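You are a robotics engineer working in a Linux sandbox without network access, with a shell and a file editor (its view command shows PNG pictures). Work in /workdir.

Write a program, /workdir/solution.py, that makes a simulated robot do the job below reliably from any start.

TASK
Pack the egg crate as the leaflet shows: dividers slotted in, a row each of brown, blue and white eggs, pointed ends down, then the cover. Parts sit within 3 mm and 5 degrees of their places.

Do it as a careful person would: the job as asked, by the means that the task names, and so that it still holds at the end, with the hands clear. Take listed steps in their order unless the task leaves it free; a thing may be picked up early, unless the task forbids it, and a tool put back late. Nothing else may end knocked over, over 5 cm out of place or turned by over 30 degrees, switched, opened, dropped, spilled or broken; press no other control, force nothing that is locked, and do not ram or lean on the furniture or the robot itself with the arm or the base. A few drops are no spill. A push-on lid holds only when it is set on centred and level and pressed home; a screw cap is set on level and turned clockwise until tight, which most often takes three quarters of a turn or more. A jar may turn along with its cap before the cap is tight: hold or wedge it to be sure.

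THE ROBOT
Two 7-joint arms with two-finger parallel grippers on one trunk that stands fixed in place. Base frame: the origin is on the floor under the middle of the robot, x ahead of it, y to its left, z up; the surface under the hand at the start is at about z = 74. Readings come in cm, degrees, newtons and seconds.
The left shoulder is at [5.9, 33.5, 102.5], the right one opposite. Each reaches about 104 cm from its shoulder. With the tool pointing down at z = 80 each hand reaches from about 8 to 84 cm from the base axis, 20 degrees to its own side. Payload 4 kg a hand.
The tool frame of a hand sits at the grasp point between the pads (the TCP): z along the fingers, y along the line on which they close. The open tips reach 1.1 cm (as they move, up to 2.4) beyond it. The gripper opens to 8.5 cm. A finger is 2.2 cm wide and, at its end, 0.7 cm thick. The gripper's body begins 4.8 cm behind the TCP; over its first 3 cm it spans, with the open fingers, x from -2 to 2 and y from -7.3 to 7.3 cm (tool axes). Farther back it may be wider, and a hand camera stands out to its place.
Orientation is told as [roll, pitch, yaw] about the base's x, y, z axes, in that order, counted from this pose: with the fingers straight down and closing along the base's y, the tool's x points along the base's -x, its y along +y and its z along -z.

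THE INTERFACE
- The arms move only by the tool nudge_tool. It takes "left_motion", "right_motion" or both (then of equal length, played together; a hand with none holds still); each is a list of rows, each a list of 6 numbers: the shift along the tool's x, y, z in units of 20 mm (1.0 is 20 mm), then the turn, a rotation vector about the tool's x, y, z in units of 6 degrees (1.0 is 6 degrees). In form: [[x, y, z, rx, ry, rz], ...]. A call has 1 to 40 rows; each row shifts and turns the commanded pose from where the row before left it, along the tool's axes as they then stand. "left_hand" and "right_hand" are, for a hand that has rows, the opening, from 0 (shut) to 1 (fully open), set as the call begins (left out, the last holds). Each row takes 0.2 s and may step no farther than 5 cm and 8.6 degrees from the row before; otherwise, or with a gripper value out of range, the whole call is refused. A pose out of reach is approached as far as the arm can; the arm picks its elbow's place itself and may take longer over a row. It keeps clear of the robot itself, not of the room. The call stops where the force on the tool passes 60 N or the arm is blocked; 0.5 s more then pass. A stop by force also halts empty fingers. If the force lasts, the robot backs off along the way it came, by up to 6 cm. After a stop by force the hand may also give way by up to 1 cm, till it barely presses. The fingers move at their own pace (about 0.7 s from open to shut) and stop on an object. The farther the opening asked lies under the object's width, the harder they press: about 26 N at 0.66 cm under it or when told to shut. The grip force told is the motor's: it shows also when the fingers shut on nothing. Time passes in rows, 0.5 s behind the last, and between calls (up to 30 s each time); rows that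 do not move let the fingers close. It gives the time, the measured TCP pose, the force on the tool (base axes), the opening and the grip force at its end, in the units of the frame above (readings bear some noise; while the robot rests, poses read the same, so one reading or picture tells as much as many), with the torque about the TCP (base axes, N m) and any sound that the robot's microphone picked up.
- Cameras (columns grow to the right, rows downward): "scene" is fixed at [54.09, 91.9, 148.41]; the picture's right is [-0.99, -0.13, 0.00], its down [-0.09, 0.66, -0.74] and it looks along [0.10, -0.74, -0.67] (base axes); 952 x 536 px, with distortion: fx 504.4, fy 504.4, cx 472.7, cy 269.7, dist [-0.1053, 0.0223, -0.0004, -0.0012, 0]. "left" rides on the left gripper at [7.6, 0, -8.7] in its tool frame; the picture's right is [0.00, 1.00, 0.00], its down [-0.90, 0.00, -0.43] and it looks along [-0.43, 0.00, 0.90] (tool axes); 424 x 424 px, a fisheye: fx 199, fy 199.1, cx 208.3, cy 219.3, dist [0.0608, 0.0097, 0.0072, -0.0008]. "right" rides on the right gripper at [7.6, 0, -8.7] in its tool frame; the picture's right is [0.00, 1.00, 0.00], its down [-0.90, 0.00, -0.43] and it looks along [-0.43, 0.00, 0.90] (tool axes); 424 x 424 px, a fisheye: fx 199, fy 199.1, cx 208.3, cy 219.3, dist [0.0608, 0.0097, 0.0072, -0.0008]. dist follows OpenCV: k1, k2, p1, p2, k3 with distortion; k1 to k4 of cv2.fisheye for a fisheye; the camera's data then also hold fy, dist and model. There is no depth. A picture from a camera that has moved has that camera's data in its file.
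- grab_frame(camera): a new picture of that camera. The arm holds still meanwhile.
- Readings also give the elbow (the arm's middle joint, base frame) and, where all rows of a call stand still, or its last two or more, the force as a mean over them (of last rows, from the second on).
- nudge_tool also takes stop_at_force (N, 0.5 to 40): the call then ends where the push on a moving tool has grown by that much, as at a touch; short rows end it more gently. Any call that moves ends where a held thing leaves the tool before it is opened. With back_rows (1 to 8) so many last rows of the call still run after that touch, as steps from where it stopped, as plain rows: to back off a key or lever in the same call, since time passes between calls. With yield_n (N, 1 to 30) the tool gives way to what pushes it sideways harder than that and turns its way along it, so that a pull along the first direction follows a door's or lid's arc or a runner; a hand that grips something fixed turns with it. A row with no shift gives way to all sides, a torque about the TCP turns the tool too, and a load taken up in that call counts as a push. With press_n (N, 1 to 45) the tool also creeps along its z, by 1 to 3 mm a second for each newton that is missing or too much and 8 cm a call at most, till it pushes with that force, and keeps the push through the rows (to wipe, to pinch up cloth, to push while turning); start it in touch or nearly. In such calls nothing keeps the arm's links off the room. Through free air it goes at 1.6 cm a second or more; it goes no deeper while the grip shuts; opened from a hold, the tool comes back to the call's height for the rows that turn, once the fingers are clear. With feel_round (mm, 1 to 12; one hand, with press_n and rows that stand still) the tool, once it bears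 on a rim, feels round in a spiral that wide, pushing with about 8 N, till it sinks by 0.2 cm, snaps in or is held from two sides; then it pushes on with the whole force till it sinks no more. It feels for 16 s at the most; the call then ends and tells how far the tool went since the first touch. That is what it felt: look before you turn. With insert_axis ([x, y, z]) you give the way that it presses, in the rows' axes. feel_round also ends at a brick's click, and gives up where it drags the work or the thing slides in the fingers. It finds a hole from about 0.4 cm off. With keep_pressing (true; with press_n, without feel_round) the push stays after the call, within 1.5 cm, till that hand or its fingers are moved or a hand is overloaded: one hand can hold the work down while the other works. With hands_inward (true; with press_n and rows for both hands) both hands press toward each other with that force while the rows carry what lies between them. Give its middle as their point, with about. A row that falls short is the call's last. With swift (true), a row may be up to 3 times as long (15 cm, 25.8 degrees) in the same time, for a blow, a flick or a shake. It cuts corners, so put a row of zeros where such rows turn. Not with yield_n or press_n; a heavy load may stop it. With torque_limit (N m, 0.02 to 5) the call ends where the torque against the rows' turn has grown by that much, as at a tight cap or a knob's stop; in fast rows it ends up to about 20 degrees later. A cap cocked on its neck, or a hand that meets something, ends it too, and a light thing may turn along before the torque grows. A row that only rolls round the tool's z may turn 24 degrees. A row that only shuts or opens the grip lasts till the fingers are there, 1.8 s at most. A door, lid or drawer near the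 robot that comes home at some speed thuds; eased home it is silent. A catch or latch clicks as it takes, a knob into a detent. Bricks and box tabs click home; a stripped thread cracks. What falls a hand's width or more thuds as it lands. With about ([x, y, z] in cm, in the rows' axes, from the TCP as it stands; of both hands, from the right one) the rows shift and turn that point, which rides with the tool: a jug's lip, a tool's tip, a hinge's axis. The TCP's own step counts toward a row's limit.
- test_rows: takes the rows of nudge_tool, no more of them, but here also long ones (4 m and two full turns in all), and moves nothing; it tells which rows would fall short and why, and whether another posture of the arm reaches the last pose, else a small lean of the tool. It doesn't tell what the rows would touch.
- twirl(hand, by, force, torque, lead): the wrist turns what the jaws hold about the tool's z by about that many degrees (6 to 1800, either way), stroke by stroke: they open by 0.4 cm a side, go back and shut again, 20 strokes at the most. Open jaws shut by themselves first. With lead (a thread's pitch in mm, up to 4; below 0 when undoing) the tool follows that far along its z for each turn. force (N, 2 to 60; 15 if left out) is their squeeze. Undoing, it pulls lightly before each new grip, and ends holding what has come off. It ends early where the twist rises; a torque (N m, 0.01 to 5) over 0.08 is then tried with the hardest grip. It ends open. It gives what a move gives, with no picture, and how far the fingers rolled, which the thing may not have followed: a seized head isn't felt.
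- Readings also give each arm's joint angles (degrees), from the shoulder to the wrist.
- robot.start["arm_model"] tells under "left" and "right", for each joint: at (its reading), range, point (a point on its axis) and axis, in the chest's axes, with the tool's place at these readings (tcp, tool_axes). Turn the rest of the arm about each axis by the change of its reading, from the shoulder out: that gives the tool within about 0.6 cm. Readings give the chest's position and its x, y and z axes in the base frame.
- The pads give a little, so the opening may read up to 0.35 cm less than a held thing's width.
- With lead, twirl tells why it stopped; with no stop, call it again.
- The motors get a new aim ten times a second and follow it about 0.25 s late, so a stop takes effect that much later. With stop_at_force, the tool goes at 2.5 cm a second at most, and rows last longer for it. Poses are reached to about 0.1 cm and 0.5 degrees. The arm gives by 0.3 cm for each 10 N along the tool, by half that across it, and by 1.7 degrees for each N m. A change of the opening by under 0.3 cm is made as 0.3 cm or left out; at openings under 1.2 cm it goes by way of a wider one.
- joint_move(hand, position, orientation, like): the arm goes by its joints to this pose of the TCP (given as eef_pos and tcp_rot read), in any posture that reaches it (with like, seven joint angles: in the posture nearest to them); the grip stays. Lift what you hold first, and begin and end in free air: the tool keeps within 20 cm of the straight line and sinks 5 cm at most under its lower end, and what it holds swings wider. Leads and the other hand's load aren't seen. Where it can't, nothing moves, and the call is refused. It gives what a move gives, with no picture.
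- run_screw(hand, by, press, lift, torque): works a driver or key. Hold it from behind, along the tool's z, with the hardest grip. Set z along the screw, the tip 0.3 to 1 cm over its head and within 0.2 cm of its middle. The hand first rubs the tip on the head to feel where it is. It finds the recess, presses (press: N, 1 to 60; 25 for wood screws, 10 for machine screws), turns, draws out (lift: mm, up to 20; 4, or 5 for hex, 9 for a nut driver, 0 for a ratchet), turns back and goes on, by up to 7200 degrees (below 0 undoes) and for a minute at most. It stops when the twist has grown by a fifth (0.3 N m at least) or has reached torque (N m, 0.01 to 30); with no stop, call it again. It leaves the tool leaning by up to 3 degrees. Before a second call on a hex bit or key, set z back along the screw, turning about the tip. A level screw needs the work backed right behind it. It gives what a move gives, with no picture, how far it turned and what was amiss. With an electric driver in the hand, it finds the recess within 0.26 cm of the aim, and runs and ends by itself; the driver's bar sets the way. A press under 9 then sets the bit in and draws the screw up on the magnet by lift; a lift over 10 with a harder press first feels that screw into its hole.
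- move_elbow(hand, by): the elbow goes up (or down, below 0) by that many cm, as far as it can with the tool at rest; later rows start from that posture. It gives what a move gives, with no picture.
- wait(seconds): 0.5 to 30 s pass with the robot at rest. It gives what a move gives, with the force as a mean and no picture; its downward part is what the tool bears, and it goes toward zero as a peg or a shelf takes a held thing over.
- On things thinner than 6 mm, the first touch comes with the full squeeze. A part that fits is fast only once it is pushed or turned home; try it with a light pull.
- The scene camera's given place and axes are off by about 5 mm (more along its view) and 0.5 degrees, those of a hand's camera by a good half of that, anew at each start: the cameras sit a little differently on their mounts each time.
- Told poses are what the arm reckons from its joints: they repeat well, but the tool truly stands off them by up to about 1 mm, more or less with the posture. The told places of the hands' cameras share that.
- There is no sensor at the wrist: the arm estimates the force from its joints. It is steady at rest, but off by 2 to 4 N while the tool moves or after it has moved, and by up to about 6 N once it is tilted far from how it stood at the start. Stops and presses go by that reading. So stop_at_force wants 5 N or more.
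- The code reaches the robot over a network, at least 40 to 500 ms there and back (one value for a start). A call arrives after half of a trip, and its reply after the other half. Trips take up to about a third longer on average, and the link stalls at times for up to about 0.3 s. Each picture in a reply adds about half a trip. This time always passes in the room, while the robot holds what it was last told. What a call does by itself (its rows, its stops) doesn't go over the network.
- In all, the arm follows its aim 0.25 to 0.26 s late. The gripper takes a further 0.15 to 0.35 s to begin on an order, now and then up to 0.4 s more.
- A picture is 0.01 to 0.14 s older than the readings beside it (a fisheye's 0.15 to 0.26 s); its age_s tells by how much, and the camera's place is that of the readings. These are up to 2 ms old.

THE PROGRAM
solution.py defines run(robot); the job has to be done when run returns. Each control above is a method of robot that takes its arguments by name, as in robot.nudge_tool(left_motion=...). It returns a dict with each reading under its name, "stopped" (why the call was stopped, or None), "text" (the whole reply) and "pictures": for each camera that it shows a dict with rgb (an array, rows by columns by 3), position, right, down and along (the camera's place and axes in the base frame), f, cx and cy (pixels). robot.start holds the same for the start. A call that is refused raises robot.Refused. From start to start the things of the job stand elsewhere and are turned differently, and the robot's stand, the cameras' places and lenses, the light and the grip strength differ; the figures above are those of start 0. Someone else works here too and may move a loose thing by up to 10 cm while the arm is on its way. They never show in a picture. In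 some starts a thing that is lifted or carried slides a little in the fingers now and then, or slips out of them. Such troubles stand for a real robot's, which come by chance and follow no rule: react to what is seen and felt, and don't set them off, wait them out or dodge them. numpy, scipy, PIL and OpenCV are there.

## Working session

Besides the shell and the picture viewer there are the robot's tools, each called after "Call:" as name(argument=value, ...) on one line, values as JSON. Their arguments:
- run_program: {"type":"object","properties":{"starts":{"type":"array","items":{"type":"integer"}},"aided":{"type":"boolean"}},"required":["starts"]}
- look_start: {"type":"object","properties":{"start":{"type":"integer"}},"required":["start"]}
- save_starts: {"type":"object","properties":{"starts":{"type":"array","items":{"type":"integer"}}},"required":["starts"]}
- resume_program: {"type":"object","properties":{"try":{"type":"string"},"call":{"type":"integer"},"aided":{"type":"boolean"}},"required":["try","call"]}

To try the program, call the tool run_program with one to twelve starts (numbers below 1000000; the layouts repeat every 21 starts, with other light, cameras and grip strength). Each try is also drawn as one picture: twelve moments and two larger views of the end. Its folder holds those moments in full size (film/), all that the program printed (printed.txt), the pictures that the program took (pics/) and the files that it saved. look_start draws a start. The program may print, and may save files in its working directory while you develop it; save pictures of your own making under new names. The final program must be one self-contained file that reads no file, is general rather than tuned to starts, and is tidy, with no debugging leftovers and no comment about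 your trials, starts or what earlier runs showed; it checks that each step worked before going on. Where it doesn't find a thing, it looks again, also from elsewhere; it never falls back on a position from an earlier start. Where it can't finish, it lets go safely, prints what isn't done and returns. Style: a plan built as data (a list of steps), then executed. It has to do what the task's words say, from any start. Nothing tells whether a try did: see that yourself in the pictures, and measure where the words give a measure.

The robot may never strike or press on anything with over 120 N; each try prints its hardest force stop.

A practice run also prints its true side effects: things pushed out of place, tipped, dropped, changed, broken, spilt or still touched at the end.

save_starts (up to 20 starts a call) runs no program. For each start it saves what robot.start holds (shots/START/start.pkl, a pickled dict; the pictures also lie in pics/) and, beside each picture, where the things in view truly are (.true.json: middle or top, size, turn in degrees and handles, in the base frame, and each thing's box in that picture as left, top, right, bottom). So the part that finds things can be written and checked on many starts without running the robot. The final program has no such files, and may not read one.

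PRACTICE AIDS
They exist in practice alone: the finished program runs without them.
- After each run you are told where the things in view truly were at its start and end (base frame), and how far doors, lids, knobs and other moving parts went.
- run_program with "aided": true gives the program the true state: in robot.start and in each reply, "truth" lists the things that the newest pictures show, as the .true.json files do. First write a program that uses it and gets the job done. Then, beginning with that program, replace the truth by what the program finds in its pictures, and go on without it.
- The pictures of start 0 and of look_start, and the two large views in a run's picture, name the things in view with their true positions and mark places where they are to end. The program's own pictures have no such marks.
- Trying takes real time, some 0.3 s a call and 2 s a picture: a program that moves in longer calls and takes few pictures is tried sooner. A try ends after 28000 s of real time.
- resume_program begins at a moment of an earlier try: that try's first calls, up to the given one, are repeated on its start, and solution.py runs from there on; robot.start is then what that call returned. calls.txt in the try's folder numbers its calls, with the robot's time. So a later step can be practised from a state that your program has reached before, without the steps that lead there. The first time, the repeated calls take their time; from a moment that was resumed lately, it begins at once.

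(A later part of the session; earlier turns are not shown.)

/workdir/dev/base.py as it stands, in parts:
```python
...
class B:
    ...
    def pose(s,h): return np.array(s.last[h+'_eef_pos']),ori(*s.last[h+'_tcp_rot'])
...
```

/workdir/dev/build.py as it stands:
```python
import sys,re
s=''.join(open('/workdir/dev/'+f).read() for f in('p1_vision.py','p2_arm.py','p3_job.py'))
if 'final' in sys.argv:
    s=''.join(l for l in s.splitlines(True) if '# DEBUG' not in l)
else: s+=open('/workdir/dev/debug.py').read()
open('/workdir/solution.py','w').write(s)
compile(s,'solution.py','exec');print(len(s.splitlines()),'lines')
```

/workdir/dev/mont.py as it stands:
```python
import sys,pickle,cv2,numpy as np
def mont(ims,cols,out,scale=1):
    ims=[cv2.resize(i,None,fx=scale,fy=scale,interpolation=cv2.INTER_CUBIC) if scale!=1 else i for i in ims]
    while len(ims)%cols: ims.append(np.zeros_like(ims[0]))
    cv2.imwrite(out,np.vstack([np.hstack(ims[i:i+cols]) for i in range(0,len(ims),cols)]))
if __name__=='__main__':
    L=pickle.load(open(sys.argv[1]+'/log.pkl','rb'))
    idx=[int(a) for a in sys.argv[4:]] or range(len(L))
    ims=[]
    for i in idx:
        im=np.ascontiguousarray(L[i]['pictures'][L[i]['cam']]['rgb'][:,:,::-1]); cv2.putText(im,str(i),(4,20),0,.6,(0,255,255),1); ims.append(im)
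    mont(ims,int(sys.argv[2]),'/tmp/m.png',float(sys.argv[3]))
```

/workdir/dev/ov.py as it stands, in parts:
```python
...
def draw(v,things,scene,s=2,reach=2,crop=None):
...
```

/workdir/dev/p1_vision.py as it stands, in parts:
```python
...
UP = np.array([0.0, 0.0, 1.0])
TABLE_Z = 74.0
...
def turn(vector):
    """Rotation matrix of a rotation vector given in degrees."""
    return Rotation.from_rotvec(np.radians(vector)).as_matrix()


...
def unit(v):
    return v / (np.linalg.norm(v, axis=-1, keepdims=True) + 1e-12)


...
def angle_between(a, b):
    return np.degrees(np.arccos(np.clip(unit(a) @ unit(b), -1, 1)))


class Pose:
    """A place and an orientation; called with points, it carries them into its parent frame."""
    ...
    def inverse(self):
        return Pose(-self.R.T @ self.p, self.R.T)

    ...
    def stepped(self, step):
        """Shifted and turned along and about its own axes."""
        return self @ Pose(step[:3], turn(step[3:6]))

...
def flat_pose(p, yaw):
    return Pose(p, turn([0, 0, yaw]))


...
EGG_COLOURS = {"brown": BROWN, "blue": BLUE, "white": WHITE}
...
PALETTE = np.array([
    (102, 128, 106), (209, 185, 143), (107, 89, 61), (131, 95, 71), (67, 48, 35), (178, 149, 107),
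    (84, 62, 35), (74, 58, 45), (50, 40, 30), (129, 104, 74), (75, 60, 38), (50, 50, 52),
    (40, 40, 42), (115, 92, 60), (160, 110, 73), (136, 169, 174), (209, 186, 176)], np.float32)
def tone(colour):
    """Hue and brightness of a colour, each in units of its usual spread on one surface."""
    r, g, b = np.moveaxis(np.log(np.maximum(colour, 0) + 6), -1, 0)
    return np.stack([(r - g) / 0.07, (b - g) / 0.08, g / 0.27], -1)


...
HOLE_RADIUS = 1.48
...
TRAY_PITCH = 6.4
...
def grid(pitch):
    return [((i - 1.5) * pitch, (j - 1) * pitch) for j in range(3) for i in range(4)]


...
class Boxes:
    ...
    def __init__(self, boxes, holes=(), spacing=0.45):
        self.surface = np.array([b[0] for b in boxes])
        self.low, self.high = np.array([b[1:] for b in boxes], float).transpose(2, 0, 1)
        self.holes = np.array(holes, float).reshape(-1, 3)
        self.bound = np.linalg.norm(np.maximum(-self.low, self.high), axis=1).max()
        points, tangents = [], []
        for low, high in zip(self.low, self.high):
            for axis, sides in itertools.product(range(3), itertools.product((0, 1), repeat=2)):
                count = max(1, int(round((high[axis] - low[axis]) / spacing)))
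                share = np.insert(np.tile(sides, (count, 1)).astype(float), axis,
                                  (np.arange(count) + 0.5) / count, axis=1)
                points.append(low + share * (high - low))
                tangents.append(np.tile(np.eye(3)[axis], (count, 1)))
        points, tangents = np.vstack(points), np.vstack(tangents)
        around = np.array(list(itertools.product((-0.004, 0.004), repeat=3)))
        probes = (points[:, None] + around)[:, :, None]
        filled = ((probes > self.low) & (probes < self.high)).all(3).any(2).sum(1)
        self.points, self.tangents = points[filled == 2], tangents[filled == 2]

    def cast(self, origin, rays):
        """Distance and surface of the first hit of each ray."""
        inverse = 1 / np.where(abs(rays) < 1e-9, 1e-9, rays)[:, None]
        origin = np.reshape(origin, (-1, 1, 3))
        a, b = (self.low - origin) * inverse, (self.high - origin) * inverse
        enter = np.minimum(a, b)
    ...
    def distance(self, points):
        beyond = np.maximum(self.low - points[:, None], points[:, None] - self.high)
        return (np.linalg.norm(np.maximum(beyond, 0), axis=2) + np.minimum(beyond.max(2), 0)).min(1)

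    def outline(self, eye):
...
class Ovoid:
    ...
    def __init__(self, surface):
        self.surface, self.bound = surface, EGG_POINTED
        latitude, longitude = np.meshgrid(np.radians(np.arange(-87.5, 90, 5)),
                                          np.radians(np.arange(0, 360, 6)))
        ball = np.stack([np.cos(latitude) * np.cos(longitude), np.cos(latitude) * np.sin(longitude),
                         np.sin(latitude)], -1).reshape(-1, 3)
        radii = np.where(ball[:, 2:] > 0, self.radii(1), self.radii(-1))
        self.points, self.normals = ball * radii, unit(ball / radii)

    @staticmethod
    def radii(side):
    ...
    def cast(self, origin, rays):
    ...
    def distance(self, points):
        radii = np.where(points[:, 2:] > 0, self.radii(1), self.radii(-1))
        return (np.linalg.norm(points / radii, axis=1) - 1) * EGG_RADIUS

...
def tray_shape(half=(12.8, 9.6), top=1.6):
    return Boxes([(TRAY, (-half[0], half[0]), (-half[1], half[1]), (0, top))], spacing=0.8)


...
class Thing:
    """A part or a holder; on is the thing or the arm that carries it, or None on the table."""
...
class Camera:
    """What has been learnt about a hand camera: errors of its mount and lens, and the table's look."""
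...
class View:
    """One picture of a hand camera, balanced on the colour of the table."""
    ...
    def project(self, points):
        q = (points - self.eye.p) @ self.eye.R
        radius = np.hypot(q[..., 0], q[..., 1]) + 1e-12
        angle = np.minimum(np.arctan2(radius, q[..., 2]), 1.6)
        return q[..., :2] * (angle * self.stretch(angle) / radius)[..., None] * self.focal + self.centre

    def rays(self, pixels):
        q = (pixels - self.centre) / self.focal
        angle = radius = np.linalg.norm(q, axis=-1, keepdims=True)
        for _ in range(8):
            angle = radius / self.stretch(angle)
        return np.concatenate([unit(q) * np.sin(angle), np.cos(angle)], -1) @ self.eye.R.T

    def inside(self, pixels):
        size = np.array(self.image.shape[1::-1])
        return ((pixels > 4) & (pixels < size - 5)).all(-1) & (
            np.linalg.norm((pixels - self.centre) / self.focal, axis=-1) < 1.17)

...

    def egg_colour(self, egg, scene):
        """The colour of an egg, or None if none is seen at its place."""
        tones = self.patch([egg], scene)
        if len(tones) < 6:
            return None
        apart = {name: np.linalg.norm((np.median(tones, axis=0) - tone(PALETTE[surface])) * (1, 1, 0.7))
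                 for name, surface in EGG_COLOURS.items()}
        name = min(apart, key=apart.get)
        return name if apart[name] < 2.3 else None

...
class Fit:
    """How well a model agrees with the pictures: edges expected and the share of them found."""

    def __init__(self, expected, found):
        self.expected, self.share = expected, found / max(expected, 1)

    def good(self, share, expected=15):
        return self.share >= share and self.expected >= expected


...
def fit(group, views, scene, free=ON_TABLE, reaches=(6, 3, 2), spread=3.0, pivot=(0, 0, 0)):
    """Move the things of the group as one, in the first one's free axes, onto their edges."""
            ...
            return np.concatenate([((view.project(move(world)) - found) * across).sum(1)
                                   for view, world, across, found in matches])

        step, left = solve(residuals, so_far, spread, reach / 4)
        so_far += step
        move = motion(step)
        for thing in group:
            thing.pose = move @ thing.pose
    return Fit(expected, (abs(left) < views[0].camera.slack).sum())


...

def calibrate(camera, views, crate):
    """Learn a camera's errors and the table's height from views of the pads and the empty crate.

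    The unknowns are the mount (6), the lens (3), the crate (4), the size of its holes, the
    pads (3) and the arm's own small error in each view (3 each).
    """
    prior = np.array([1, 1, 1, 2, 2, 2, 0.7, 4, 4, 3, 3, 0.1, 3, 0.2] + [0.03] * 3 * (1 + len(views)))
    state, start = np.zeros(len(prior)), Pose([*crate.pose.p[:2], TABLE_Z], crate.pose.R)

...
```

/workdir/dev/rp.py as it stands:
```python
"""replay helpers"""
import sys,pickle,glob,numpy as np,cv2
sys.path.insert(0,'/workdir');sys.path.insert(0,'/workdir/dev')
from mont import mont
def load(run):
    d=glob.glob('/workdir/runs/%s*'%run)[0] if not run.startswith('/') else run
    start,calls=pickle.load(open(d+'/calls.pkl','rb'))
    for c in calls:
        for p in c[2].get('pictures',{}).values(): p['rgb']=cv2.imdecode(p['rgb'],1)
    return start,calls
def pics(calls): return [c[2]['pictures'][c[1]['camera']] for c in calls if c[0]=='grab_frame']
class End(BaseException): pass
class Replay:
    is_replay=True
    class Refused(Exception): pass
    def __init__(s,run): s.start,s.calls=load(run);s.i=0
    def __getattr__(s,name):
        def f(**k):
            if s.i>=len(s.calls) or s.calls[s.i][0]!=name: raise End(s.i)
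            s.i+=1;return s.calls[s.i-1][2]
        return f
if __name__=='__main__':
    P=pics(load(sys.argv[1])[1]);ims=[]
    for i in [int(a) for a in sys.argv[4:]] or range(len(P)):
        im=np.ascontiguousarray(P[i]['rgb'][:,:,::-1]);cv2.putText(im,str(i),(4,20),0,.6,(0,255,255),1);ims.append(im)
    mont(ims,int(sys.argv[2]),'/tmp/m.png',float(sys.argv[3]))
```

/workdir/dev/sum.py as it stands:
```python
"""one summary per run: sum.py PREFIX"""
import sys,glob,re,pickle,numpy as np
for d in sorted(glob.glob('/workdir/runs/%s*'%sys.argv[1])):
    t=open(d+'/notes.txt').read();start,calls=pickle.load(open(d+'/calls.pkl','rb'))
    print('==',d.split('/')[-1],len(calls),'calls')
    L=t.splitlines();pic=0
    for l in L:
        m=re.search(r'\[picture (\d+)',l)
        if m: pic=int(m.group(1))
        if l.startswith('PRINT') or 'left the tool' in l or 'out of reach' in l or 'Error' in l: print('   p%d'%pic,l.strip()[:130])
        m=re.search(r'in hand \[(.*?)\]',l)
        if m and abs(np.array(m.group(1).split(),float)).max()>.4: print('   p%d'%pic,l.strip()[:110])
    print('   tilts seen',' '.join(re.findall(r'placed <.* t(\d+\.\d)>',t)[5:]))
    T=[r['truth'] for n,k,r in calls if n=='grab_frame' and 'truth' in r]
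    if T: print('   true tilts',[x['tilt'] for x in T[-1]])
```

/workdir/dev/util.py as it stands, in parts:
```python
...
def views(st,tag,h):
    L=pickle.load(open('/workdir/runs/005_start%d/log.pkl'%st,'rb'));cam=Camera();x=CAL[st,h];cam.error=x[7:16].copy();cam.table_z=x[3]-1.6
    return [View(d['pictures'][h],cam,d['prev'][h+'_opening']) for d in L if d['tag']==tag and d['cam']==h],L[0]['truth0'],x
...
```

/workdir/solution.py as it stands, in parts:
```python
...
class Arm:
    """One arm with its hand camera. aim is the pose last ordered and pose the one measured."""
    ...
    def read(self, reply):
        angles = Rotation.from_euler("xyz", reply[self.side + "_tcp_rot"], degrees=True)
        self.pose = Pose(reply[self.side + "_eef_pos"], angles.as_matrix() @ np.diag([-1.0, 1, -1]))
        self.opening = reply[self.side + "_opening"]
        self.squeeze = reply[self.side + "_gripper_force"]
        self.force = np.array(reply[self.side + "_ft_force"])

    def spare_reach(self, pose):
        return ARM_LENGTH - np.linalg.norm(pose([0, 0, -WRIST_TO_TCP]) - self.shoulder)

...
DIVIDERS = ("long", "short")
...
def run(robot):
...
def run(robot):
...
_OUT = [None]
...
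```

```bash
cd /workdir; grep -n -A32 "STEP\|option" runs/014_start12/notes.txt | awk '/option/{n++} n==4' | cut -d- -f2- | cut -c1-130| head -48; for s in 2 3; do echo; grep -B14 -m1 "it leans" runs/014_start$s/notes.txt | cut -c1-130; done
```

```text
122:   option right 5.67
  [picture 25 right call 88]
   agree short rack <50.39 -10.57 74.00 y-95.3 t0.0> 0.77/307 bare 0.00
   overhang in rack 0.00
   on edge 5.9
   measure short <53.78 -10.86 75.70 y-95.3 t0.0> 0.60/98 True
   hold 0.39 17.6 [1.8 2.2 2.6]
   hold 0.39 17.6 [-0.3 -0.4 -1.3]
   .. call 94 right hand out of reach, approached as far as the arm can: row 11 (row 11: joint 4 at its end (1 is at the shoulder)
   hold 0.39 17.8 [-1.2 -0.7  1.3]
  [picture 26 right call 95]
   overhang 0.01
   in hand [-0.   -0.03  0.  ] [0.   0.09 0.03] [1.]
   hold 0.39 17.9 [-0.2 -0.8 -0.6]
  [picture 27 right call 97]
   agree crate <69.67 14.63 74.00 y-85.4 t0.0> 0.93/838 bare 0.00
   hold 0.39 17.4 [-0.9 -0.4 -0.2]
  [picture 28 right call 99]
   overhang -0.03
   in hand [0.03 0.   0.  ] [ 0.    0.07 -0.05] [0.96]
   hold 0.39 17.4 [ 0.7  0.6 -0.7]
  [picture 29 right call 101]
   agree crate <69.66 14.65 74.00 y-85.4 t0.0> 0.91/840 bare 0.00
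   hold 0.39 18.1 [-1.8  0.7  0.5]
  [picture 30 right call 103]
   overhang -0.01
   in hand [ 0. -0. -0.] [0.   0.05 0.01] [0.98]
   hold 0.39 18.0 [ 0.6 -0.9 -0.5]
  [picture 31 right call 105]
   agree crate <69.68 14.62 74.00 y-85.5 t0.0> 0.93/839 bare 0.00
   hold 0.39 17.7 [-1.2 -0.7 -1.6]
  [picture 32 right call 107]
   overhang -0.00

   hold 4.16 9.5 [-0.8 -1.7  2.5]
   hold 4.16 10.0 [ 0.4  2.  -0.2]
   hold 4.16 9.6 [ 0.  -0.3  0.3]
   hold 4.16 9.6 [ 0.  -0.3  0.3]
  [picture 51 right call 212]
   in hand [-0.04  0.07 -0.22] [ 0.  0. -0.] [0.89 0.88 0.84]
   agree crate <68.58 13.23 74.05 y-88.7 t0.0> 0.86/919 bare 0.00
   entry [-0.02  0.03 -0.06] [ 0.02 -0.13 -0.08]
   down [0.01 0.02 0.04] [-1.3  2.3  0.3]
   hold 4.16 10.1 [-1.3  2.3  0.3]
  [picture 52 right call 218]
   agree crate <68.54 13.26 74.05 y-88.8 t0.0> 0.84/1086 bare 0.00
   measure brown <74.26 5.03 77.85 y-73.8 t3.6> 0.92/64 True
   placed <-0.05 -0.06 -0.00 y15.0 t3.6>
PRINT brown egg 4: it leans

   hold 4.16 10.8 [-1.2 -0.1 -0.1]
   hold 4.16 11.4 [-2.   0.  -0.5]
   hold 4.16 11.3 [-0.8  1.  -1.7]
   hold 4.16 11.3 [-0.8  1.  -1.7]
  [picture 37 left call 154]
   in hand [ 0.02  0.02 -0.18] [ 0. -0.  0.] [0.87 0.86 0.85]
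   agree crate <73.09 13.82 74.02 y-82.3 t0.0> 0.78/875 bare 0.00
   entry [ 0.07 -0.    0.01] [0.18 0.24 0.19]
   down [ 0.01 -0.09  0.06] [-0.6 -1.1  2.2]
   hold 4.16 11.0 [-0.6 -1.1  2.2]
  [picture 38 left call 161]
   agree crate <73.09 13.79 74.02 y-82.3 t0.0> 0.79/1011 bare 0.00
   measure brown <77.54 22.78 77.82 y-97.4 t3.8> 1.00/64 True
   placed <0.08 0.01 -0.00 y-15.0 t3.8>
PRINT brown egg 1: it leans
```

```bash
cd /workdir; python3 dev/sum.py 014 | grep -E "==|tilts"; tail -12 runs/014_start0/notes.txt | cut -c1-150; tail -4 runs/014_start0/calls.txt | cut -c1-200
```

```text
== 014_start0 195 calls
   tilts seen 
   true tilts [0, 0, 0, 90, 0, 0, 0, 7, 0, 33, 118, 0, 10, 0, 0, 74]
== 014_start1 238 calls
   tilts seen 0.7
   true tilts [0, 0, 0, 0, 1, 0, 0, 0, 0, 63, 29, 0, 3, 0, 20, 4]
== 014_start10 308 calls
   tilts seen 2.7 1.1 0.9 2.4 1.9 1.2 1.4 1.0
   true tilts [0, 0, 0, 1, 0, 0, 0, 0, 0, 40, 3, 0, 0, 0, 8, 0]
== 014_start12 185 calls
   tilts seen 
   true tilts [0, 0, 0, 0, 0, 0, 0, 0, 0, 0, 0, 0, 0, 0, 0, 0]
== 014_start2 219 calls
   tilts seen 1.4 0.6 0.7 3.6
   true tilts [0, 0, 0, 0, 0, 0, 0, 0, 0, 0, 0, 0, 0, 0, 1, 0]
== 014_start3 162 calls
   tilts seen 1.5 3.8
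   true tilts [0, 0, 0, 0, 0, 0, 0, 0, 0, 0, 0, 0, 0, 0, 0, 1]
== 014_start5 229 calls
   tilts seen 
   true tilts [0, 0, 0, 90, 0, 0, 0, 1, 0, 77, 67, 0, 0, 0, 0, 106]
== 014_start6 315 calls
   tilts seen 1.3 2.2 1.2 1.6 0.3 0.6 0.6
   true tilts [0, 0, 0, 0, 0, 0, 0, 4, 0, 120, 11, 0, 98, 10, 0, 2]
== 014_start8 282 calls
   tilts seen 0.9 0.7 1.8 1.1 1.6
   true tilts [0, 0, 0, 0, 0, 0, 0, 0, 0, 117, 0, 118, 10, 0, 12, 0]
== 014_start9 111 calls
   tilts seen 
   true tilts [0, 0, 0, 0, 90, 0, 0, 0, 0, 2, 91, 0, 0, 0, 1, 8]
RESULT blue egg 3 last <68.67 -6.14 84.82 y-111.2 t0.3> moved 3.5 {'name': 'blue egg', 'centre': [61.9, -21.0, 78.0], 'size': [4.3, 4.3, 5.7], 'yaw': 
  [picture 52 left call 185]
  [picture 53 left call 187]
  [picture 54 left call 189]
   option left 3.34
  [picture 55 left call 191]
   agree tray <71.84 -20.05 73.97 y-98.0 t0.0> 0.84/506 bare 0.02
   measure white <72.72 -17.43 77.55 y-103.2 t34.6> 1.00/64 True
   .. call 192 left hand out of reach, approached as far as the arm can: row 2 (row 2: joint 4 at its end (1 is at the shoulder); short by 0.5 cm and 
   .. call 193 left hand out of reach, approached as far as the arm can: row 1 (row 1: joint 4 at its end (1 is at the shoulder); short by 0.8 cm and 
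   .. call 194 left hand out of reach, approached as far as the arm can: row 1 (row 1: joint 4 at its end (1 is at the shoulder); short by 0.8 cm and 
PRINT Not done: the left arm does not get there
192 333.4 s nudge_tool
193 334.5 s nudge_tool
194 335.4 s nudge_tool
195 340.4 s nudge_tool
```

```bash
cd /workdir; python3 - <<'EOF'
import sys;sys.path.insert(0,'/workdir/dev')
from rp import *
import solution as S
s,c=load('014_start12')
for i in range(92,102):
    n,k,r=c[i]
    if n=='nudge_tool':
        print(i+1,len(k['right_motion']),r['right_eef_pos'],r['right_tcp_rot'],r['right_joint angles'])
print(c[93][2]['text'][:600])
S._OUT[0]=open('/dev/null','w')
mv=S.Arm.move
R=Replay('014_start12')
def m(s,*a,**k):
    x=mv(s,*a,**k)
    if 92<R.i<103: print(R.i,s.aim,s.pose,'spare %.1f'%s.spare_reach(s.aim))
    if R.i>103: raise End()
    return x
S.Arm.move=m
try: S.run(R)
except End: pass
EOF
```

```text
93 5 [53.78, -11.43, 84.48] [0.0, 16.0, -95.2] [-21.1, 61.7, -72.4, 93.7, 54.7, 58.0, 23.9]
94 13 [74.86, 8.33, 85.06] [0.0, 16.1, -171.9] [33.3, 80.5, -44.0, 1.6, 50.9, 83.8, -26.2]
96 5 [68.5, 7.35, 85.14] [0.0, 16.1, -171.9] [23.0, 65.9, -43.1, 44.6, 51.4, 68.5, -47.5]
98 5 [74.84, 8.46, 85.19] [0.0, 16.2, -171.5] [33.3, 80.4, -42.4, 1.7, 49.2, 83.7, -25.9]
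100 5 [68.42, 7.52, 85.06] [0.0, 16.2, -171.5] [22.9, 66.1, -43.9, 44.8, 52.1, 68.5, -47.5]
102 5 [74.78, 8.52, 85.12] [0.0, 16.2, -171.5] [33.1, 80.2, -43.1, 2.7, 50.0, 83.3, -26.4]
t: 184.4
left_eef_pos: [48.11, 41.94, 97.91]
left_tcp_rot: [0.0, 24.9, 179.9]
left_ft_force: [1.2, -0.3, 1.8]
left_wrist_torque: [0.14, 0.34, 0.03]
left_opening: 1.47
left_gripper_force: 0.1
left_joint angles: [-39.7, 8.0, -24.9, 118.3, -6.4, 30.6, 20.7]
left_elbow: [9.91, 37.0, 144.21]
right_eef_pos: [74.86, 8.33, 85.06]
right_tcp_rot: [0.0, 16.1, -171.9]
right_ft_force: [-1.2, -0.7, 1.3]
right_wrist_torque: [0.09, -0.2, 0.12]
right_opening: 0.39
right_gripper_force: 17.8
right_joint angles: [33.3, 80.5, -44.0, 1.6, 50.9, 83.8, -26.2]
right_elbow: [41.01, -10.91, 109.81]
right hand out of rea
93 <53.72 -11.50 84.44 y84.7 t164.0> <53.78 -11.43 84.48 y84.8 t164.0> spare 22.8
94 <76.08 9.33 85.20 y4.2 t164.0> <74.86 8.33 85.06 y8.1 t163.9> spare -2.6
96 <69.60 8.82 85.20 y4.2 t164.1> <68.50 7.35 85.14 y8.1 t163.9> spare 2.9
98 <76.01 9.49 85.24 y4.5 t164.1> <74.84 8.46 85.19 y8.5 t163.8> spare -2.6
100 <69.56 8.97 85.24 y4.6 t164.2> <68.42 7.52 85.06 y8.5 t163.8> spare 2.8
102 <76.03 9.51 85.24 y4.6 t164.2> <74.78 8.52 85.12 y8.5 t163.8> spare -2.7
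```

```bash
cd /workdir; cat > dev/drops.py <<'EOF'
import sys,pickle,glob;sys.path.insert(0,'/workdir');sys.path.insert(0,'/workdir/dev')
import numpy as np,cv2,solution as S
from mont import mont
def cases():
    out=[]
    for f in sorted(glob.glob('/workdir/runs/01[45]*/drops.pkl')):
        for i,d in enumerate(pickle.load(open(f,'rb'))):
            d['name']=f.split('/')[-2][4:]+'.%d'%i;out.append(d)
    return out
def build(d):
    cam=S.Camera();cam.error=d['error'];cam.table_z=d['table_z'];cam.slack=.9
    T=[S.Thing(k,S.Pose(p,R)) for k,p,R,on in d['things']]
    for t,x in zip(T,d['things']): t.on=None if x[3] is None else T[x[3]]
    return [S.View(p,cam,S.Pose(a,R),8.5) for p,a,R in d['views']],T,S.Thing(d['kind'],S.Pose(*d['last']))
if __name__=='__main__':
    C=cases();ims=[]
    for d in C:
        im=np.ascontiguousarray(d['views'][-1][0]['rgb'][40:330,50:374,::-1]);cv2.putText(im,d['name'][5:]+' '+d['kind'],(4,16),0,.55,(0,255,255),1);ims.append(im)
    print(len(C));mont(ims,6,'/tmp/m.png',.85)
EOF
python3 dev/drops.py
```

```text
23
```

View /tmp/m.png

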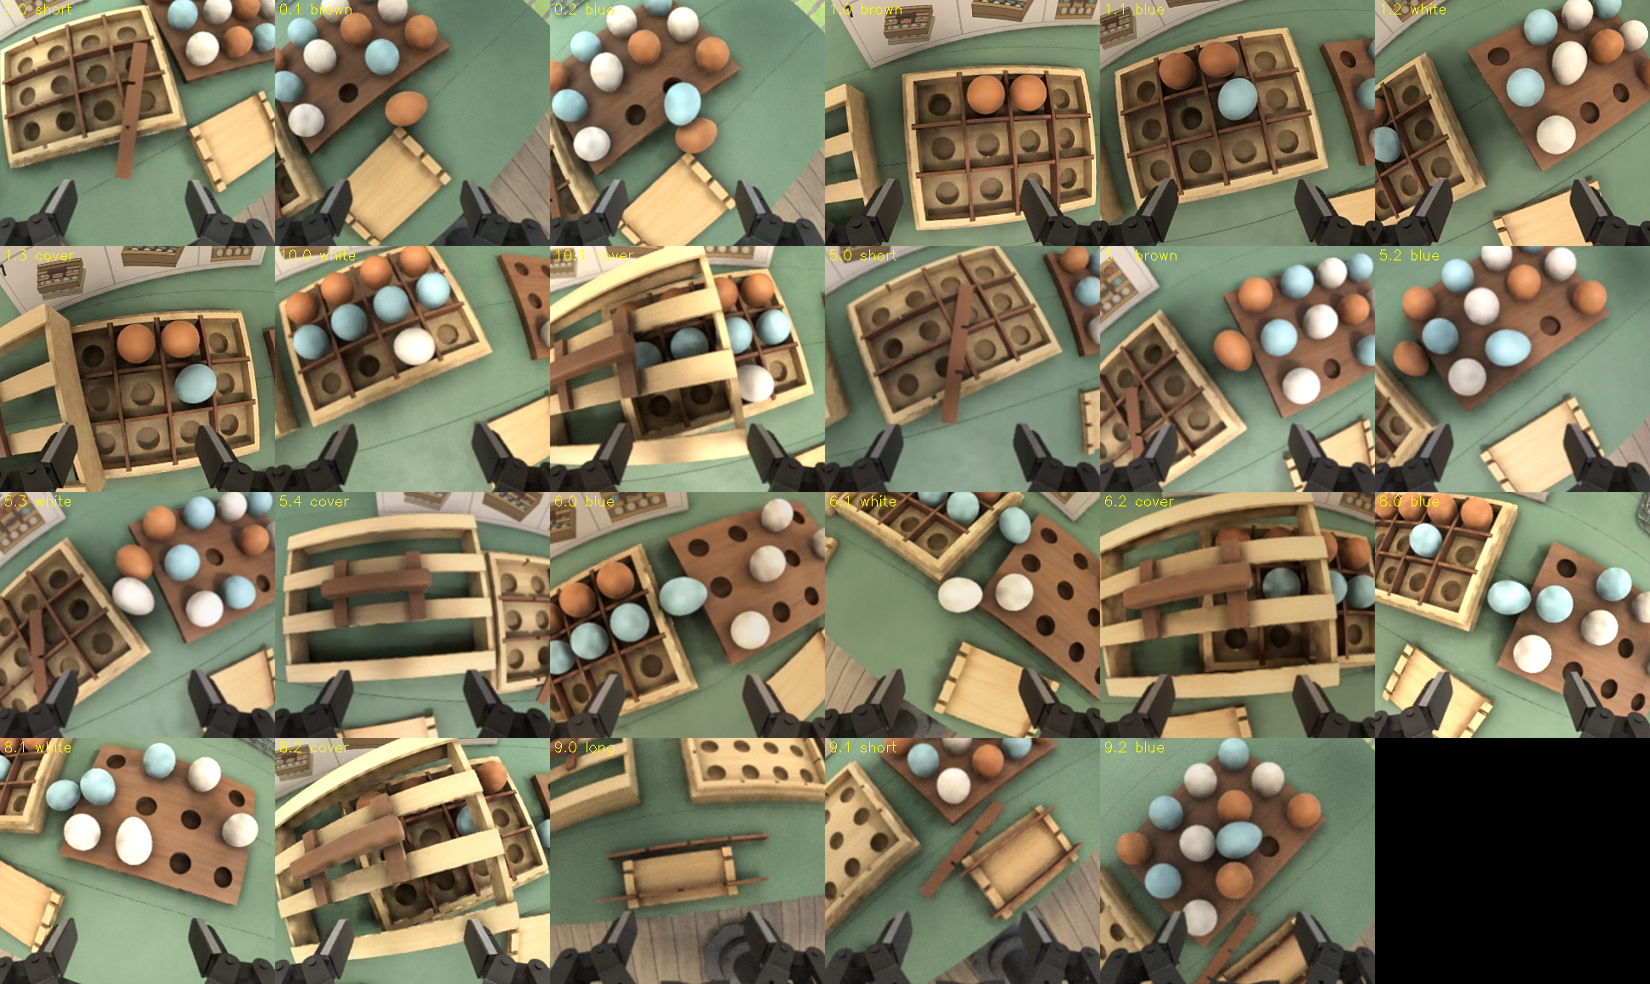

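```bash
cd /workdir; python3 - <<'EOF'
s=open('dev/p1_vision.py').read()
s=s.replace('''        self.points, self.tangents = points[filled == 2], tangents[filled == 2]
''','''        self.points, self.tangents = points[filled == 2], tangents[filled == 2]
        spines = [np.where(high - low == max(high - low), (low, high), (low + high) / 2)
                  for low, high in zip(self.low, self.high)]
        self.core = np.vstack([np.linspace(a, b, int(np.linalg.norm(b - a) / 1.3) + 3)[1:-1]
                               for a, b in spines])
        self.surfaces = np.union1d(self.surface, self.surface + 1)
''')
s=s.replace('''        self.points, self.normals = ball * radii, unit(ball / radii)
''','''        self.points, self.normals = ball * radii, unit(ball / radii)
        self.core, self.surfaces = 1.6 * np.vstack([np.eye(3), -np.eye(3), np.zeros(3)]), [surface]
''')
s=s.replace('''    def egg_colour(self, egg, scene):''','''    def traces(self, shape, scene):
        """For every second pixel, how much more it looks like a shape than like the known scene."""
        tones = tone(self.image[::2, ::2])
        pixels = 2.0 * np.indices(tones.shape[:2]).transpose(1, 2, 0)[..., ::-1]
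        surface = cast(scene + [self.hand], self.eye.p, self.rays(pixels).reshape(-1, 3))[1]
        surface = surface.reshape(tones.shape[:2])
        alike = 1 / (1 + (((tones[:, :, None] - tone(PALETTE)) ** 2).sum(-1) / 5) ** 2)
        explained = np.zeros(surface.shape)
        for known in np.unique(surface):
            near = cv2.dilate((surface == known).astype(np.uint8), np.ones((3, 3)))
            explained = np.maximum(explained, near * alike[..., known])
        return (alike[..., shape.surfaces].max(-1) - explained) * self.inside(pixels)

    def egg_colour(self, egg, scene):''')
s=s.replace('''    """How well a model agrees with the pictures: edges expected and the share of them found."""

    def __init__(self, expected, found):
        self.expected, self.share = expected, found / max(expected, 1)
''','''    """How well a model agrees with the pictures: edges expected, the share found and how closely."""

    def __init__(self, expected, misses, slack):
        self.expected = expected
        self.share = (abs(misses) < slack).sum() / max(expected, 1)
        self.closeness = (1 / (1 + (misses / 0.4) ** 2)).sum() / (expected + 10)
''')
s=s.replace("return Fit(expected, (abs(left) < views[0].camera.slack).sum())","return Fit(expected, left, views[0].camera.slack)")
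s=s.replace('''def calibrate(camera''','''def seek(part, views, scene, radius, spread):
    """Lay a part on what the scene leaves unexplained, by a shrinking random search round its pose."""
    rng = np.random.default_rng(0)
    traces = [view.traces(part.shape, scene) for view in views]
    traces = [t - cv2.GaussianBlur(np.maximum(t, 0), (0, 0), 14) for t in traces]
    core = rng.permutation(part.shape.core)[:60]
    level = flat_pose(part.pose.p * (1, 1, 0) + (TABLE_Z + 3) * UP, part.pose.yaw)
    spread, trials = np.array([radius / 2, radius / 2, 2.5, *spread]), np.zeros((1, 6))
    for count, scatter, blur in ((40000, spread, 3.0), *((8000, k * np.minimum(spread, (4, 4, 4, 90, 20, 20)), b) for k, b in
                                 ((0.3, 3.0), (0.2, 2.2), (0.12, 1.5), (0.07, 1.0), (0.04, 0.7)))):
        trials = np.vstack([trials, rng.choice(trials, count) + rng.normal(size=(count, 6)) * scatter])
        axes = level.R @ Rotation.from_euler("xyz", trials[:, 3:], degrees=True).as_matrix()
        points = level(trials[:, :3])[:, None] + core @ axes.transpose(0, 2, 1)
        heights = points[..., 2].min(1) - TABLE_Z
        scores = -0.1 * (np.maximum(-heights, 0) + np.maximum(heights - 7, 0))
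        for view, trace in zip(views, traces):
            column, row = np.clip(view.project(points) / 2 + 0.5, 0, len(trace) - 1).astype(int).T
            scores += cv2.GaussianBlur(trace, (0, 0), blur)[row, column].mean(0) / len(views)
        best = np.argsort(-scores)[:count // 80]
        part.pose, trials = Pose(level(trials[best[0], :3]), axes[best[0]]), trials[best]
    return scores.max()


def calibrate(camera''')
open('dev/p1_vision.py','w').write(s)
EOF
python3 dev/build.py
cat > dev/t10.py <<'EOF'
import sys,time;sys.path.insert(0,'/workdir/dev')
from drops import *
from ov import draw
from solution import *
from multiprocessing import Pool
def one(d):
    V,T,part=build(d);t0=time.time();egg=part.kind in EGG_COLOURS
    sc=seek(part,V[:3],T,24,(0,0,0) if egg else (8,8,12) if part.kind=='cover' else (90,8,25));p0=part.pose
    out='%-10s %-6s %.2f %s'%(d['name'][5:],part.kind,sc,p0)
    for VV in (V[:3],V[3:]):
        base=flat_pose(part.pose.p,part.pose.yaw) if egg else part.pose
        if part.kind in DIVIDERS:
            x=base.R[:,0];y=unit(np.cross(UP,x));base=Pose(base.p,np.c_[x,y,np.cross(x,y)])
        flips=[(0,0,0)] if part.kind=='cover' else [(a,0,0) for a in(0,90,180,270)] if not egg else [(0,0,0),(180,0,0)]+[turn(a*UP)@[t,0,0] for t in(55,115) for a in range(0,360,72)]
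        res=[]
        for f in flips:
            part.pose=base.stepped([0,0,0,*f])
            r=fit([part],VV,T,range(6),(8,6,4,3,2,2),(2,2,2,40,40,.1) if egg else (2,2,2,8,8,8));res.append((r.closeness,r.share,part.pose))
        res.sort(key=lambda r:-r[0]);part.pose=res[0][2]
        other=[r for r in res if angle_between(r[2].R[:,2],part.pose.R[:,2])>20]
        c=part.pose([0,0,-.35*egg])
        out+='\n      %.2f %.2f (next %.2f) %s tilt %.0f'%(*res[0][:2],other[0][0] if other else 0,c.round(1),part.pose.tilt)
    tr=d['truth'][1];out+='   TRUE %s %s'%(tr['centre'],tr['tilt'])+' %.0fs'%(time.time()-t0)
    im=draw(V[-1],[part],T,1,2,(50,40,374,330));cv2.putText(im,d['name'][5:],(4,16),0,.55,(0,255,255),1)
    return out,im
if __name__=='__main__':
    R=Pool(8).map(one,cases());print('\n'.join(r[0] for r in R));mont([r[1] for r in R],6,'/tmp/m.png',.85)
EOF
nproc; OMP_NUM_THREADS=1 OPENBLAS_NUM_THREADS=1 python3 dev/t10.py
```

```text
1332 lines
2
0.0        short  0.65 <64.29 2.07 77.31 y-36.4 t8.6>
      0.32 0.43 (next 0.31) [63.9  2.9 78.1] tilt 85
      0.30 0.44 (next 0.25) [64.   3.  77.8] tilt 83   TRUE [63.8, 2.8, 77.6] 90 12s
0.1        brown  0.87 <57.99 -20.07 75.68 y-95.2 t0.0>
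      0.66 0.96 (next 0.64) [ 58.2 -19.8  76.1] tilt 73
      0.81 0.99 (next 0.43) [ 58.3 -19.9  76.1] tilt 74   TRUE [58.2, -19.9, 76.1] 75 9s
0.2        blue   0.64 <62.84 -21.69 76.96 y-111.2 t0.0>
      0.73 1.00 (next 0.63) [ 61.9 -21.   77.9] tilt 118
      0.81 1.00 (next 0.50) [ 62.  -21.1  78. ] tilt 117   TRUE [61.9, -21.0, 78.0] 118 8s
1.0        brown  0.79 <78.20 14.73 77.65 y-105.8 t0.0>
      0.70 0.96 (next 0.70) [78.2 15.1 78. ] tilt 145
      0.75 0.93 (next 0.74) [78.2 15.2 78.1] tilt 145   TRUE [72.9, 23.2, 76.5] 0 13s
1.1        blue   0.84 <72.83 14.43 78.14 y-92.5 t0.0>
      0.77 1.00 (next 0.68) [72.8 14.4 77.6] tilt 24
      0.75 1.00 (next 0.62) [72.8 14.4 77.5] tilt 25   TRUE [72.8, 14.4, 77.4] 29 12s
1.2        white  0.76 <70.18 -11.48 77.54 y-85.0 t0.0>
      0.74 0.97 (next 0.43) [ 70.3 -11.1  77.4] tilt 61
      0.74 1.00 (next 0.57) [ 70.3 -11.2  77.3] tilt 75   TRUE [70.2, -11.2, 77.3] 63 9s
1.3        cover  0.40 <72.48 40.59 75.72 y-89.3 t5.4>
      0.58 0.86 (next 0.00) [72.5 39.9 75.8] tilt 8
      0.55 0.77 (next 0.00) [72.5 39.8 75.8] tilt 7   TRUE [78.4, 20.1, 77.4] 4 12s
10.0       white  0.53 <91.43 4.39 81.51 y-99.8 t0.0>
      0.23 0.39 (next 0.22) [91.1  4.9 82.7] tilt 78
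      0.29 0.65 (next 0.21) [91.8  6.9 82.4] tilt 97   TRUE [67.6, 13.4, 77.4] 39 9s
10.1       cover  0.33 <72.82 26.96 77.23 y-89.1 t14.4>
      0.50 0.80 (next 0.00) [72.4 26.7 77.2] tilt 14
      0.28 0.44 (next 0.00) [72.4 26.7 77.1] tilt 14   TRUE [79.3, 14.5, 77.4] 9 15s
5.0        short  0.60 <88.40 10.80 81.65 y-29.9 t53.9>
      0.28 0.38 (next 0.26) [86.8 10.5 83.6] tilt 36
      0.38 0.61 (next 0.34) [85.8 10.3 85.2] tilt 84   TRUE [65.9, 15.6, 77.6] 90 8s
5.1        brown  0.83 <72.28 -1.43 76.24 y-78.1 t0.0>
      0.61 0.86 (next 0.43) [71.8 -1.8 76.1] tilt 74
      0.67 0.96 (next 0.42) [71.8 -1.7 76.1] tilt 85   TRUE [71.8, -1.7, 76.1] 80 10s
5.2        blue   0.80 <64.43 -12.46 76.65 y-90.9 t0.0>
      0.84 1.00 (next 0.52) [ 63.8 -12.8  77.4] tilt 64
      0.82 0.99 (next 0.46) [ 63.8 -12.8  77.4] tilt 65   TRUE [63.8, -12.7, 77.4] 67 9s
5.3        white  0.75 <69.56 0.14 76.50 y-74.3 t0.0>
      0.77 0.97 (next 0.55) [69.5  0.1 76.1] tilt 78
      0.73 0.98 (next 0.43) [69.5  0.1 76.1] tilt 78   TRUE [69.5, 0.1, 76.1] 77 10s
5.4        cover  0.49 <70.81 42.80 73.97 y-80.0 t7.0>
      0.46 0.81 (next 0.00) [70.5 42.6 74. ] tilt 0
      0.50 0.78 (next 0.00) [70.6 42.5 74. ] tilt 0   TRUE [70.6, 15.6, 75.7] 0 12s
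6.0        blue   0.70 <68.57 1.63 78.35 y-96.7 t0.0>
      0.74 1.00 (next 0.50) [68.6  1.9 77.4] tilt 71
      0.63 0.99 (next 0.44) [68.6  1.9 77.5] tilt 70   TRUE [68.7, 1.8, 77.3] 74 10s
6.1        white  0.66 <57.89 1.99 76.36 y-85.3 t0.0>
      0.64 1.00 (next 0.61) [58.   2.  76.5] tilt 121
      0.68 1.00 (next 0.53) [58.   2.1 76.5] tilt 119   TRUE [58.0, 2.0, 76.4] 120 10s
6.2        cover  0.17 <70.64 28.74 75.47 y-86.5 t6.6>
      0.35 0.57 (next 0.00) [69.6 29.1 76.6] tilt 9
      0.41 0.65 (next 0.00) [69.6 29.  76.5] tilt 9   TRUE [69.2, 14.1, 77.4] 11 13s
8.0        blue   0.42 <69.14 -4.48 77.45 y-71.6 t0.0>
      0.75 0.95 (next 0.56) [68.4 -4.2 76.5] tilt 120
      0.75 1.00 (next 0.58) [68.4 -4.2 76.4] tilt 118   TRUE [68.4, -4.3, 76.4] 118 10s
8.1        white  0.74 <64.40 -16.05 78.23 y-83.8 t0.0>
      0.74 0.99 (next 0.54) [ 63.8 -16.   77.6] tilt 118
      0.74 1.00 (next 0.41) [ 63.9 -16.   77.5] tilt 118   TRUE [63.9, -16.0, 77.5] 117 8s
8.2        cover  0.35 <69.61 23.63 77.25 y-89.0 t17.7>
      0.46 0.72 (next 0.00) [69.6 22.7 77.1] tilt 13
      0.39 0.63 (next 0.00) [69.7 22.8 77.1] tilt 13   TRUE [77.0, 10.3, 77.4] 12 10s
9.0        long   0.25 <95.21 16.67 77.10 y-87.0 t46.3>
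      0.21 0.32 (next 0.18) [94.4 16.8 79.3] tilt 89
      0.00 0.00 (next 0.00) [94.4 16.8 79.3] tilt 4   TRUE [51.5, 28.2, 74.9] 0 6s
9.1        short  0.69 <55.11 -3.55 75.92 y-77.1 t167.7>
      0.57 0.84 (next 0.55) [55.1 -3.4 74.1] tilt 87
      0.59 0.84 (next 0.55) [55.2 -3.4 74.2] tilt 90   TRUE [55.2, -3.4, 74.2] 90 7s
9.2        blue   0.85 <66.12 -17.15 77.63 y-77.0 t0.0>
      0.71 0.96 (next 0.50) [ 66.1 -16.7  77.7] tilt 91
      0.69 0.96 (next 0.37) [ 66.1 -16.7  77.7] tilt 93   TRUE [66.1, -16.7, 77.7] 91 7s
```

```bash
cd /workdir; python3 - <<'EOF'
s=open('dev/p1_vision.py').read()
s=s.replace('''        return (np.linalg.norm(np.maximum(beyond, 0), axis=2) + np.minimum(beyond.max(2), 0)).min(1)
''','''        gaps = (np.linalg.norm(np.maximum(beyond, 0), axis=2) + np.minimum(beyond.max(2), 0)).min(1)
        for hole in self.holes:
            gaps = np.maximum(gaps, HOLE_RADIUS - np.linalg.norm((points - hole)[:, :2], axis=1) - 9 * (points[:, 2] > hole[2]))
        return gaps
''')
s=s.replace('''(0, top))], spacing=0.8)''','''(0, top))],
                 [xy + (top,) for xy in grid(TRAY_PITCH)], spacing=0.8)''')
s=s.replace('''        scores = -0.1 * (np.maximum(-heights, 0) + np.maximum(heights - 7, 0))
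''','''        scores = -0.1 * (np.maximum(-heights, 0) + np.maximum(heights - 7, 0))
        scores -= 0.2 * np.maximum(abs(points[..., 0].mean(1) - 62) - 22, 0)
''')
s=s.replace('''def seek(''','''def least_gap(points, things):
    """How near points come to the table or to any of the things; below 0 within them."""
    gaps = [points[:, 2].min() - TABLE_Z]
    for thing in things:
        near = points[np.linalg.norm(points - thing.pose.p, axis=1) < thing.shape.bound + 1]
        if len(near):
            gaps.append(thing.shape.distance(thing.pose.inverse()(near)).min())
    return min(gaps)


def seek(''')
open('dev/p1_vision.py','w').write(s)
s=open('dev/t10.py').read()
s=s.replace("for VV in (V[:3],V[3:]):","for VV in (V[:3],V):")
s=s.replace("res.append((r.closeness,r.share,part.pose))","gap=least_gap(part.pose(part.shape.points),T);res.append((r.closeness-.3*min(abs(gap),1),r.share,part.pose,gap))")
s=s.replace("%s tilt %.0f'%(","%s tilt %.0f gap %.2f'%(").replace("c.round(1),part.pose.tilt)","c.round(1),part.pose.tilt,res[0][3])")
s=s.replace("Pool(8).map(one,cases())","Pool(2).map(one,[d for d in cases() if len(sys.argv)<2 or d['name'][5:] in sys.argv])")
s=s.replace("im=draw(V[-1],[part],T,1,2,(50,40,374,330))","im=draw(V[-1],[part],T,2,2,(50,20,374,310))").replace("6,'/tmp/m.png',.85","3,'/tmp/m.png',.85")
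open('dev/t10.py','w').write(s)
EOF
python3 dev/build.py;  OMP_NUM_THREADS=1 OPENBLAS_NUM_THREADS=1 python3 dev/t10.py 0.0 1.0 1.2 10.0 5.0 5.1 9.0 9.1 10.1
```

```text
1347 lines
0.0        short  0.65 <64.27 2.03 77.26 y-36.5 t5.2>
      0.24 0.44 (next 0.11) [63.8  2.9 78.1] tilt 86 gap 0.26
      0.29 0.45 (next 0.23) [64.   3.  77.7] tilt 81 gap 0.01   TRUE [63.8, 2.8, 77.6] 90 4s
1.0        brown  0.79 <78.21 14.74 77.67 y-105.8 t0.0>
      0.69 0.96 (next 0.68) [78.2 15.1 78. ] tilt 145 gap 0.00
      0.71 0.92 (next 0.67) [78.3 14.9 77.7] tilt 38 gap -0.06   TRUE [72.9, 23.2, 76.5] 0 4s
1.2        white  0.76 <70.16 -11.47 77.51 y-85.0 t0.0>
      0.71 0.97 (next 0.42) [ 70.3 -11.1  77.4] tilt 61 gap -0.09
      0.70 0.98 (next 0.41) [ 70.3 -11.2  77.3] tilt 74 gap -0.09   TRUE [70.2, -11.2, 77.3] 63 3s
10.0       white  0.50 <67.17 13.40 78.51 y-99.8 t0.0>
      0.65 0.95 (next 0.56) [67.6 13.3 77.4] tilt 34 gap -0.06
      0.63 0.97 (next 0.53) [67.6 13.4 77.4] tilt 36 gap -0.05   TRUE [67.6, 13.4, 77.4] 39 4s
10.1       cover  0.33 <72.87 26.90 77.43 y-89.7 t16.5>
      0.46 0.80 (next 0.00) [72.4 26.7 77.2] tilt 14 gap -0.10
      0.35 0.61 (next 0.00) [72.4 26.7 77.1] tilt 14 gap -0.07   TRUE [79.3, 14.5, 77.4] 9 4s
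5.0        short  0.59 <65.14 16.05 76.99 y-23.1 t0.7>
      0.23 0.35 (next 0.18) [65.9 15.8 78.2] tilt 85 gap -0.02
      0.23 0.36 (next 0.22) [65.9 15.7 78.1] tilt 91 gap 0.10   TRUE [65.9, 15.6, 77.6] 90 4s
5.1        brown  0.83 <72.25 -1.41 76.23 y-78.1 t0.0>
      0.61 0.86 (next 0.37) [71.8 -1.8 76.1] tilt 74 gap 0.00
      0.64 0.91 (next 0.58) [71.8 -1.8 76.1] tilt 75 gap -0.01   TRUE [71.8, -1.7, 76.1] 80 3s
9.0        long   0.23 <83.95 24.31 83.31 y-27.2 t98.4>
      -0.05 0.38 (next -0.08) [82.  24.3 85.4] tilt 149 gap 4.57
      -0.08 0.35 (next -0.12) [82.  24.3 85.4] tilt 31 gap 4.54   TRUE [51.5, 28.2, 74.9] 0 3s
9.1        short  0.69 <55.13 -3.44 76.10 y-76.9 t10.3>
      0.54 0.80 (next 0.53) [55.1 -3.4 74.2] tilt 89 gap -0.07
      0.52 0.79 (next 0.50) [55.2 -3.4 74.2] tilt 91 gap -0.01   TRUE [55.2, -3.4, 74.2] 90 3s
```

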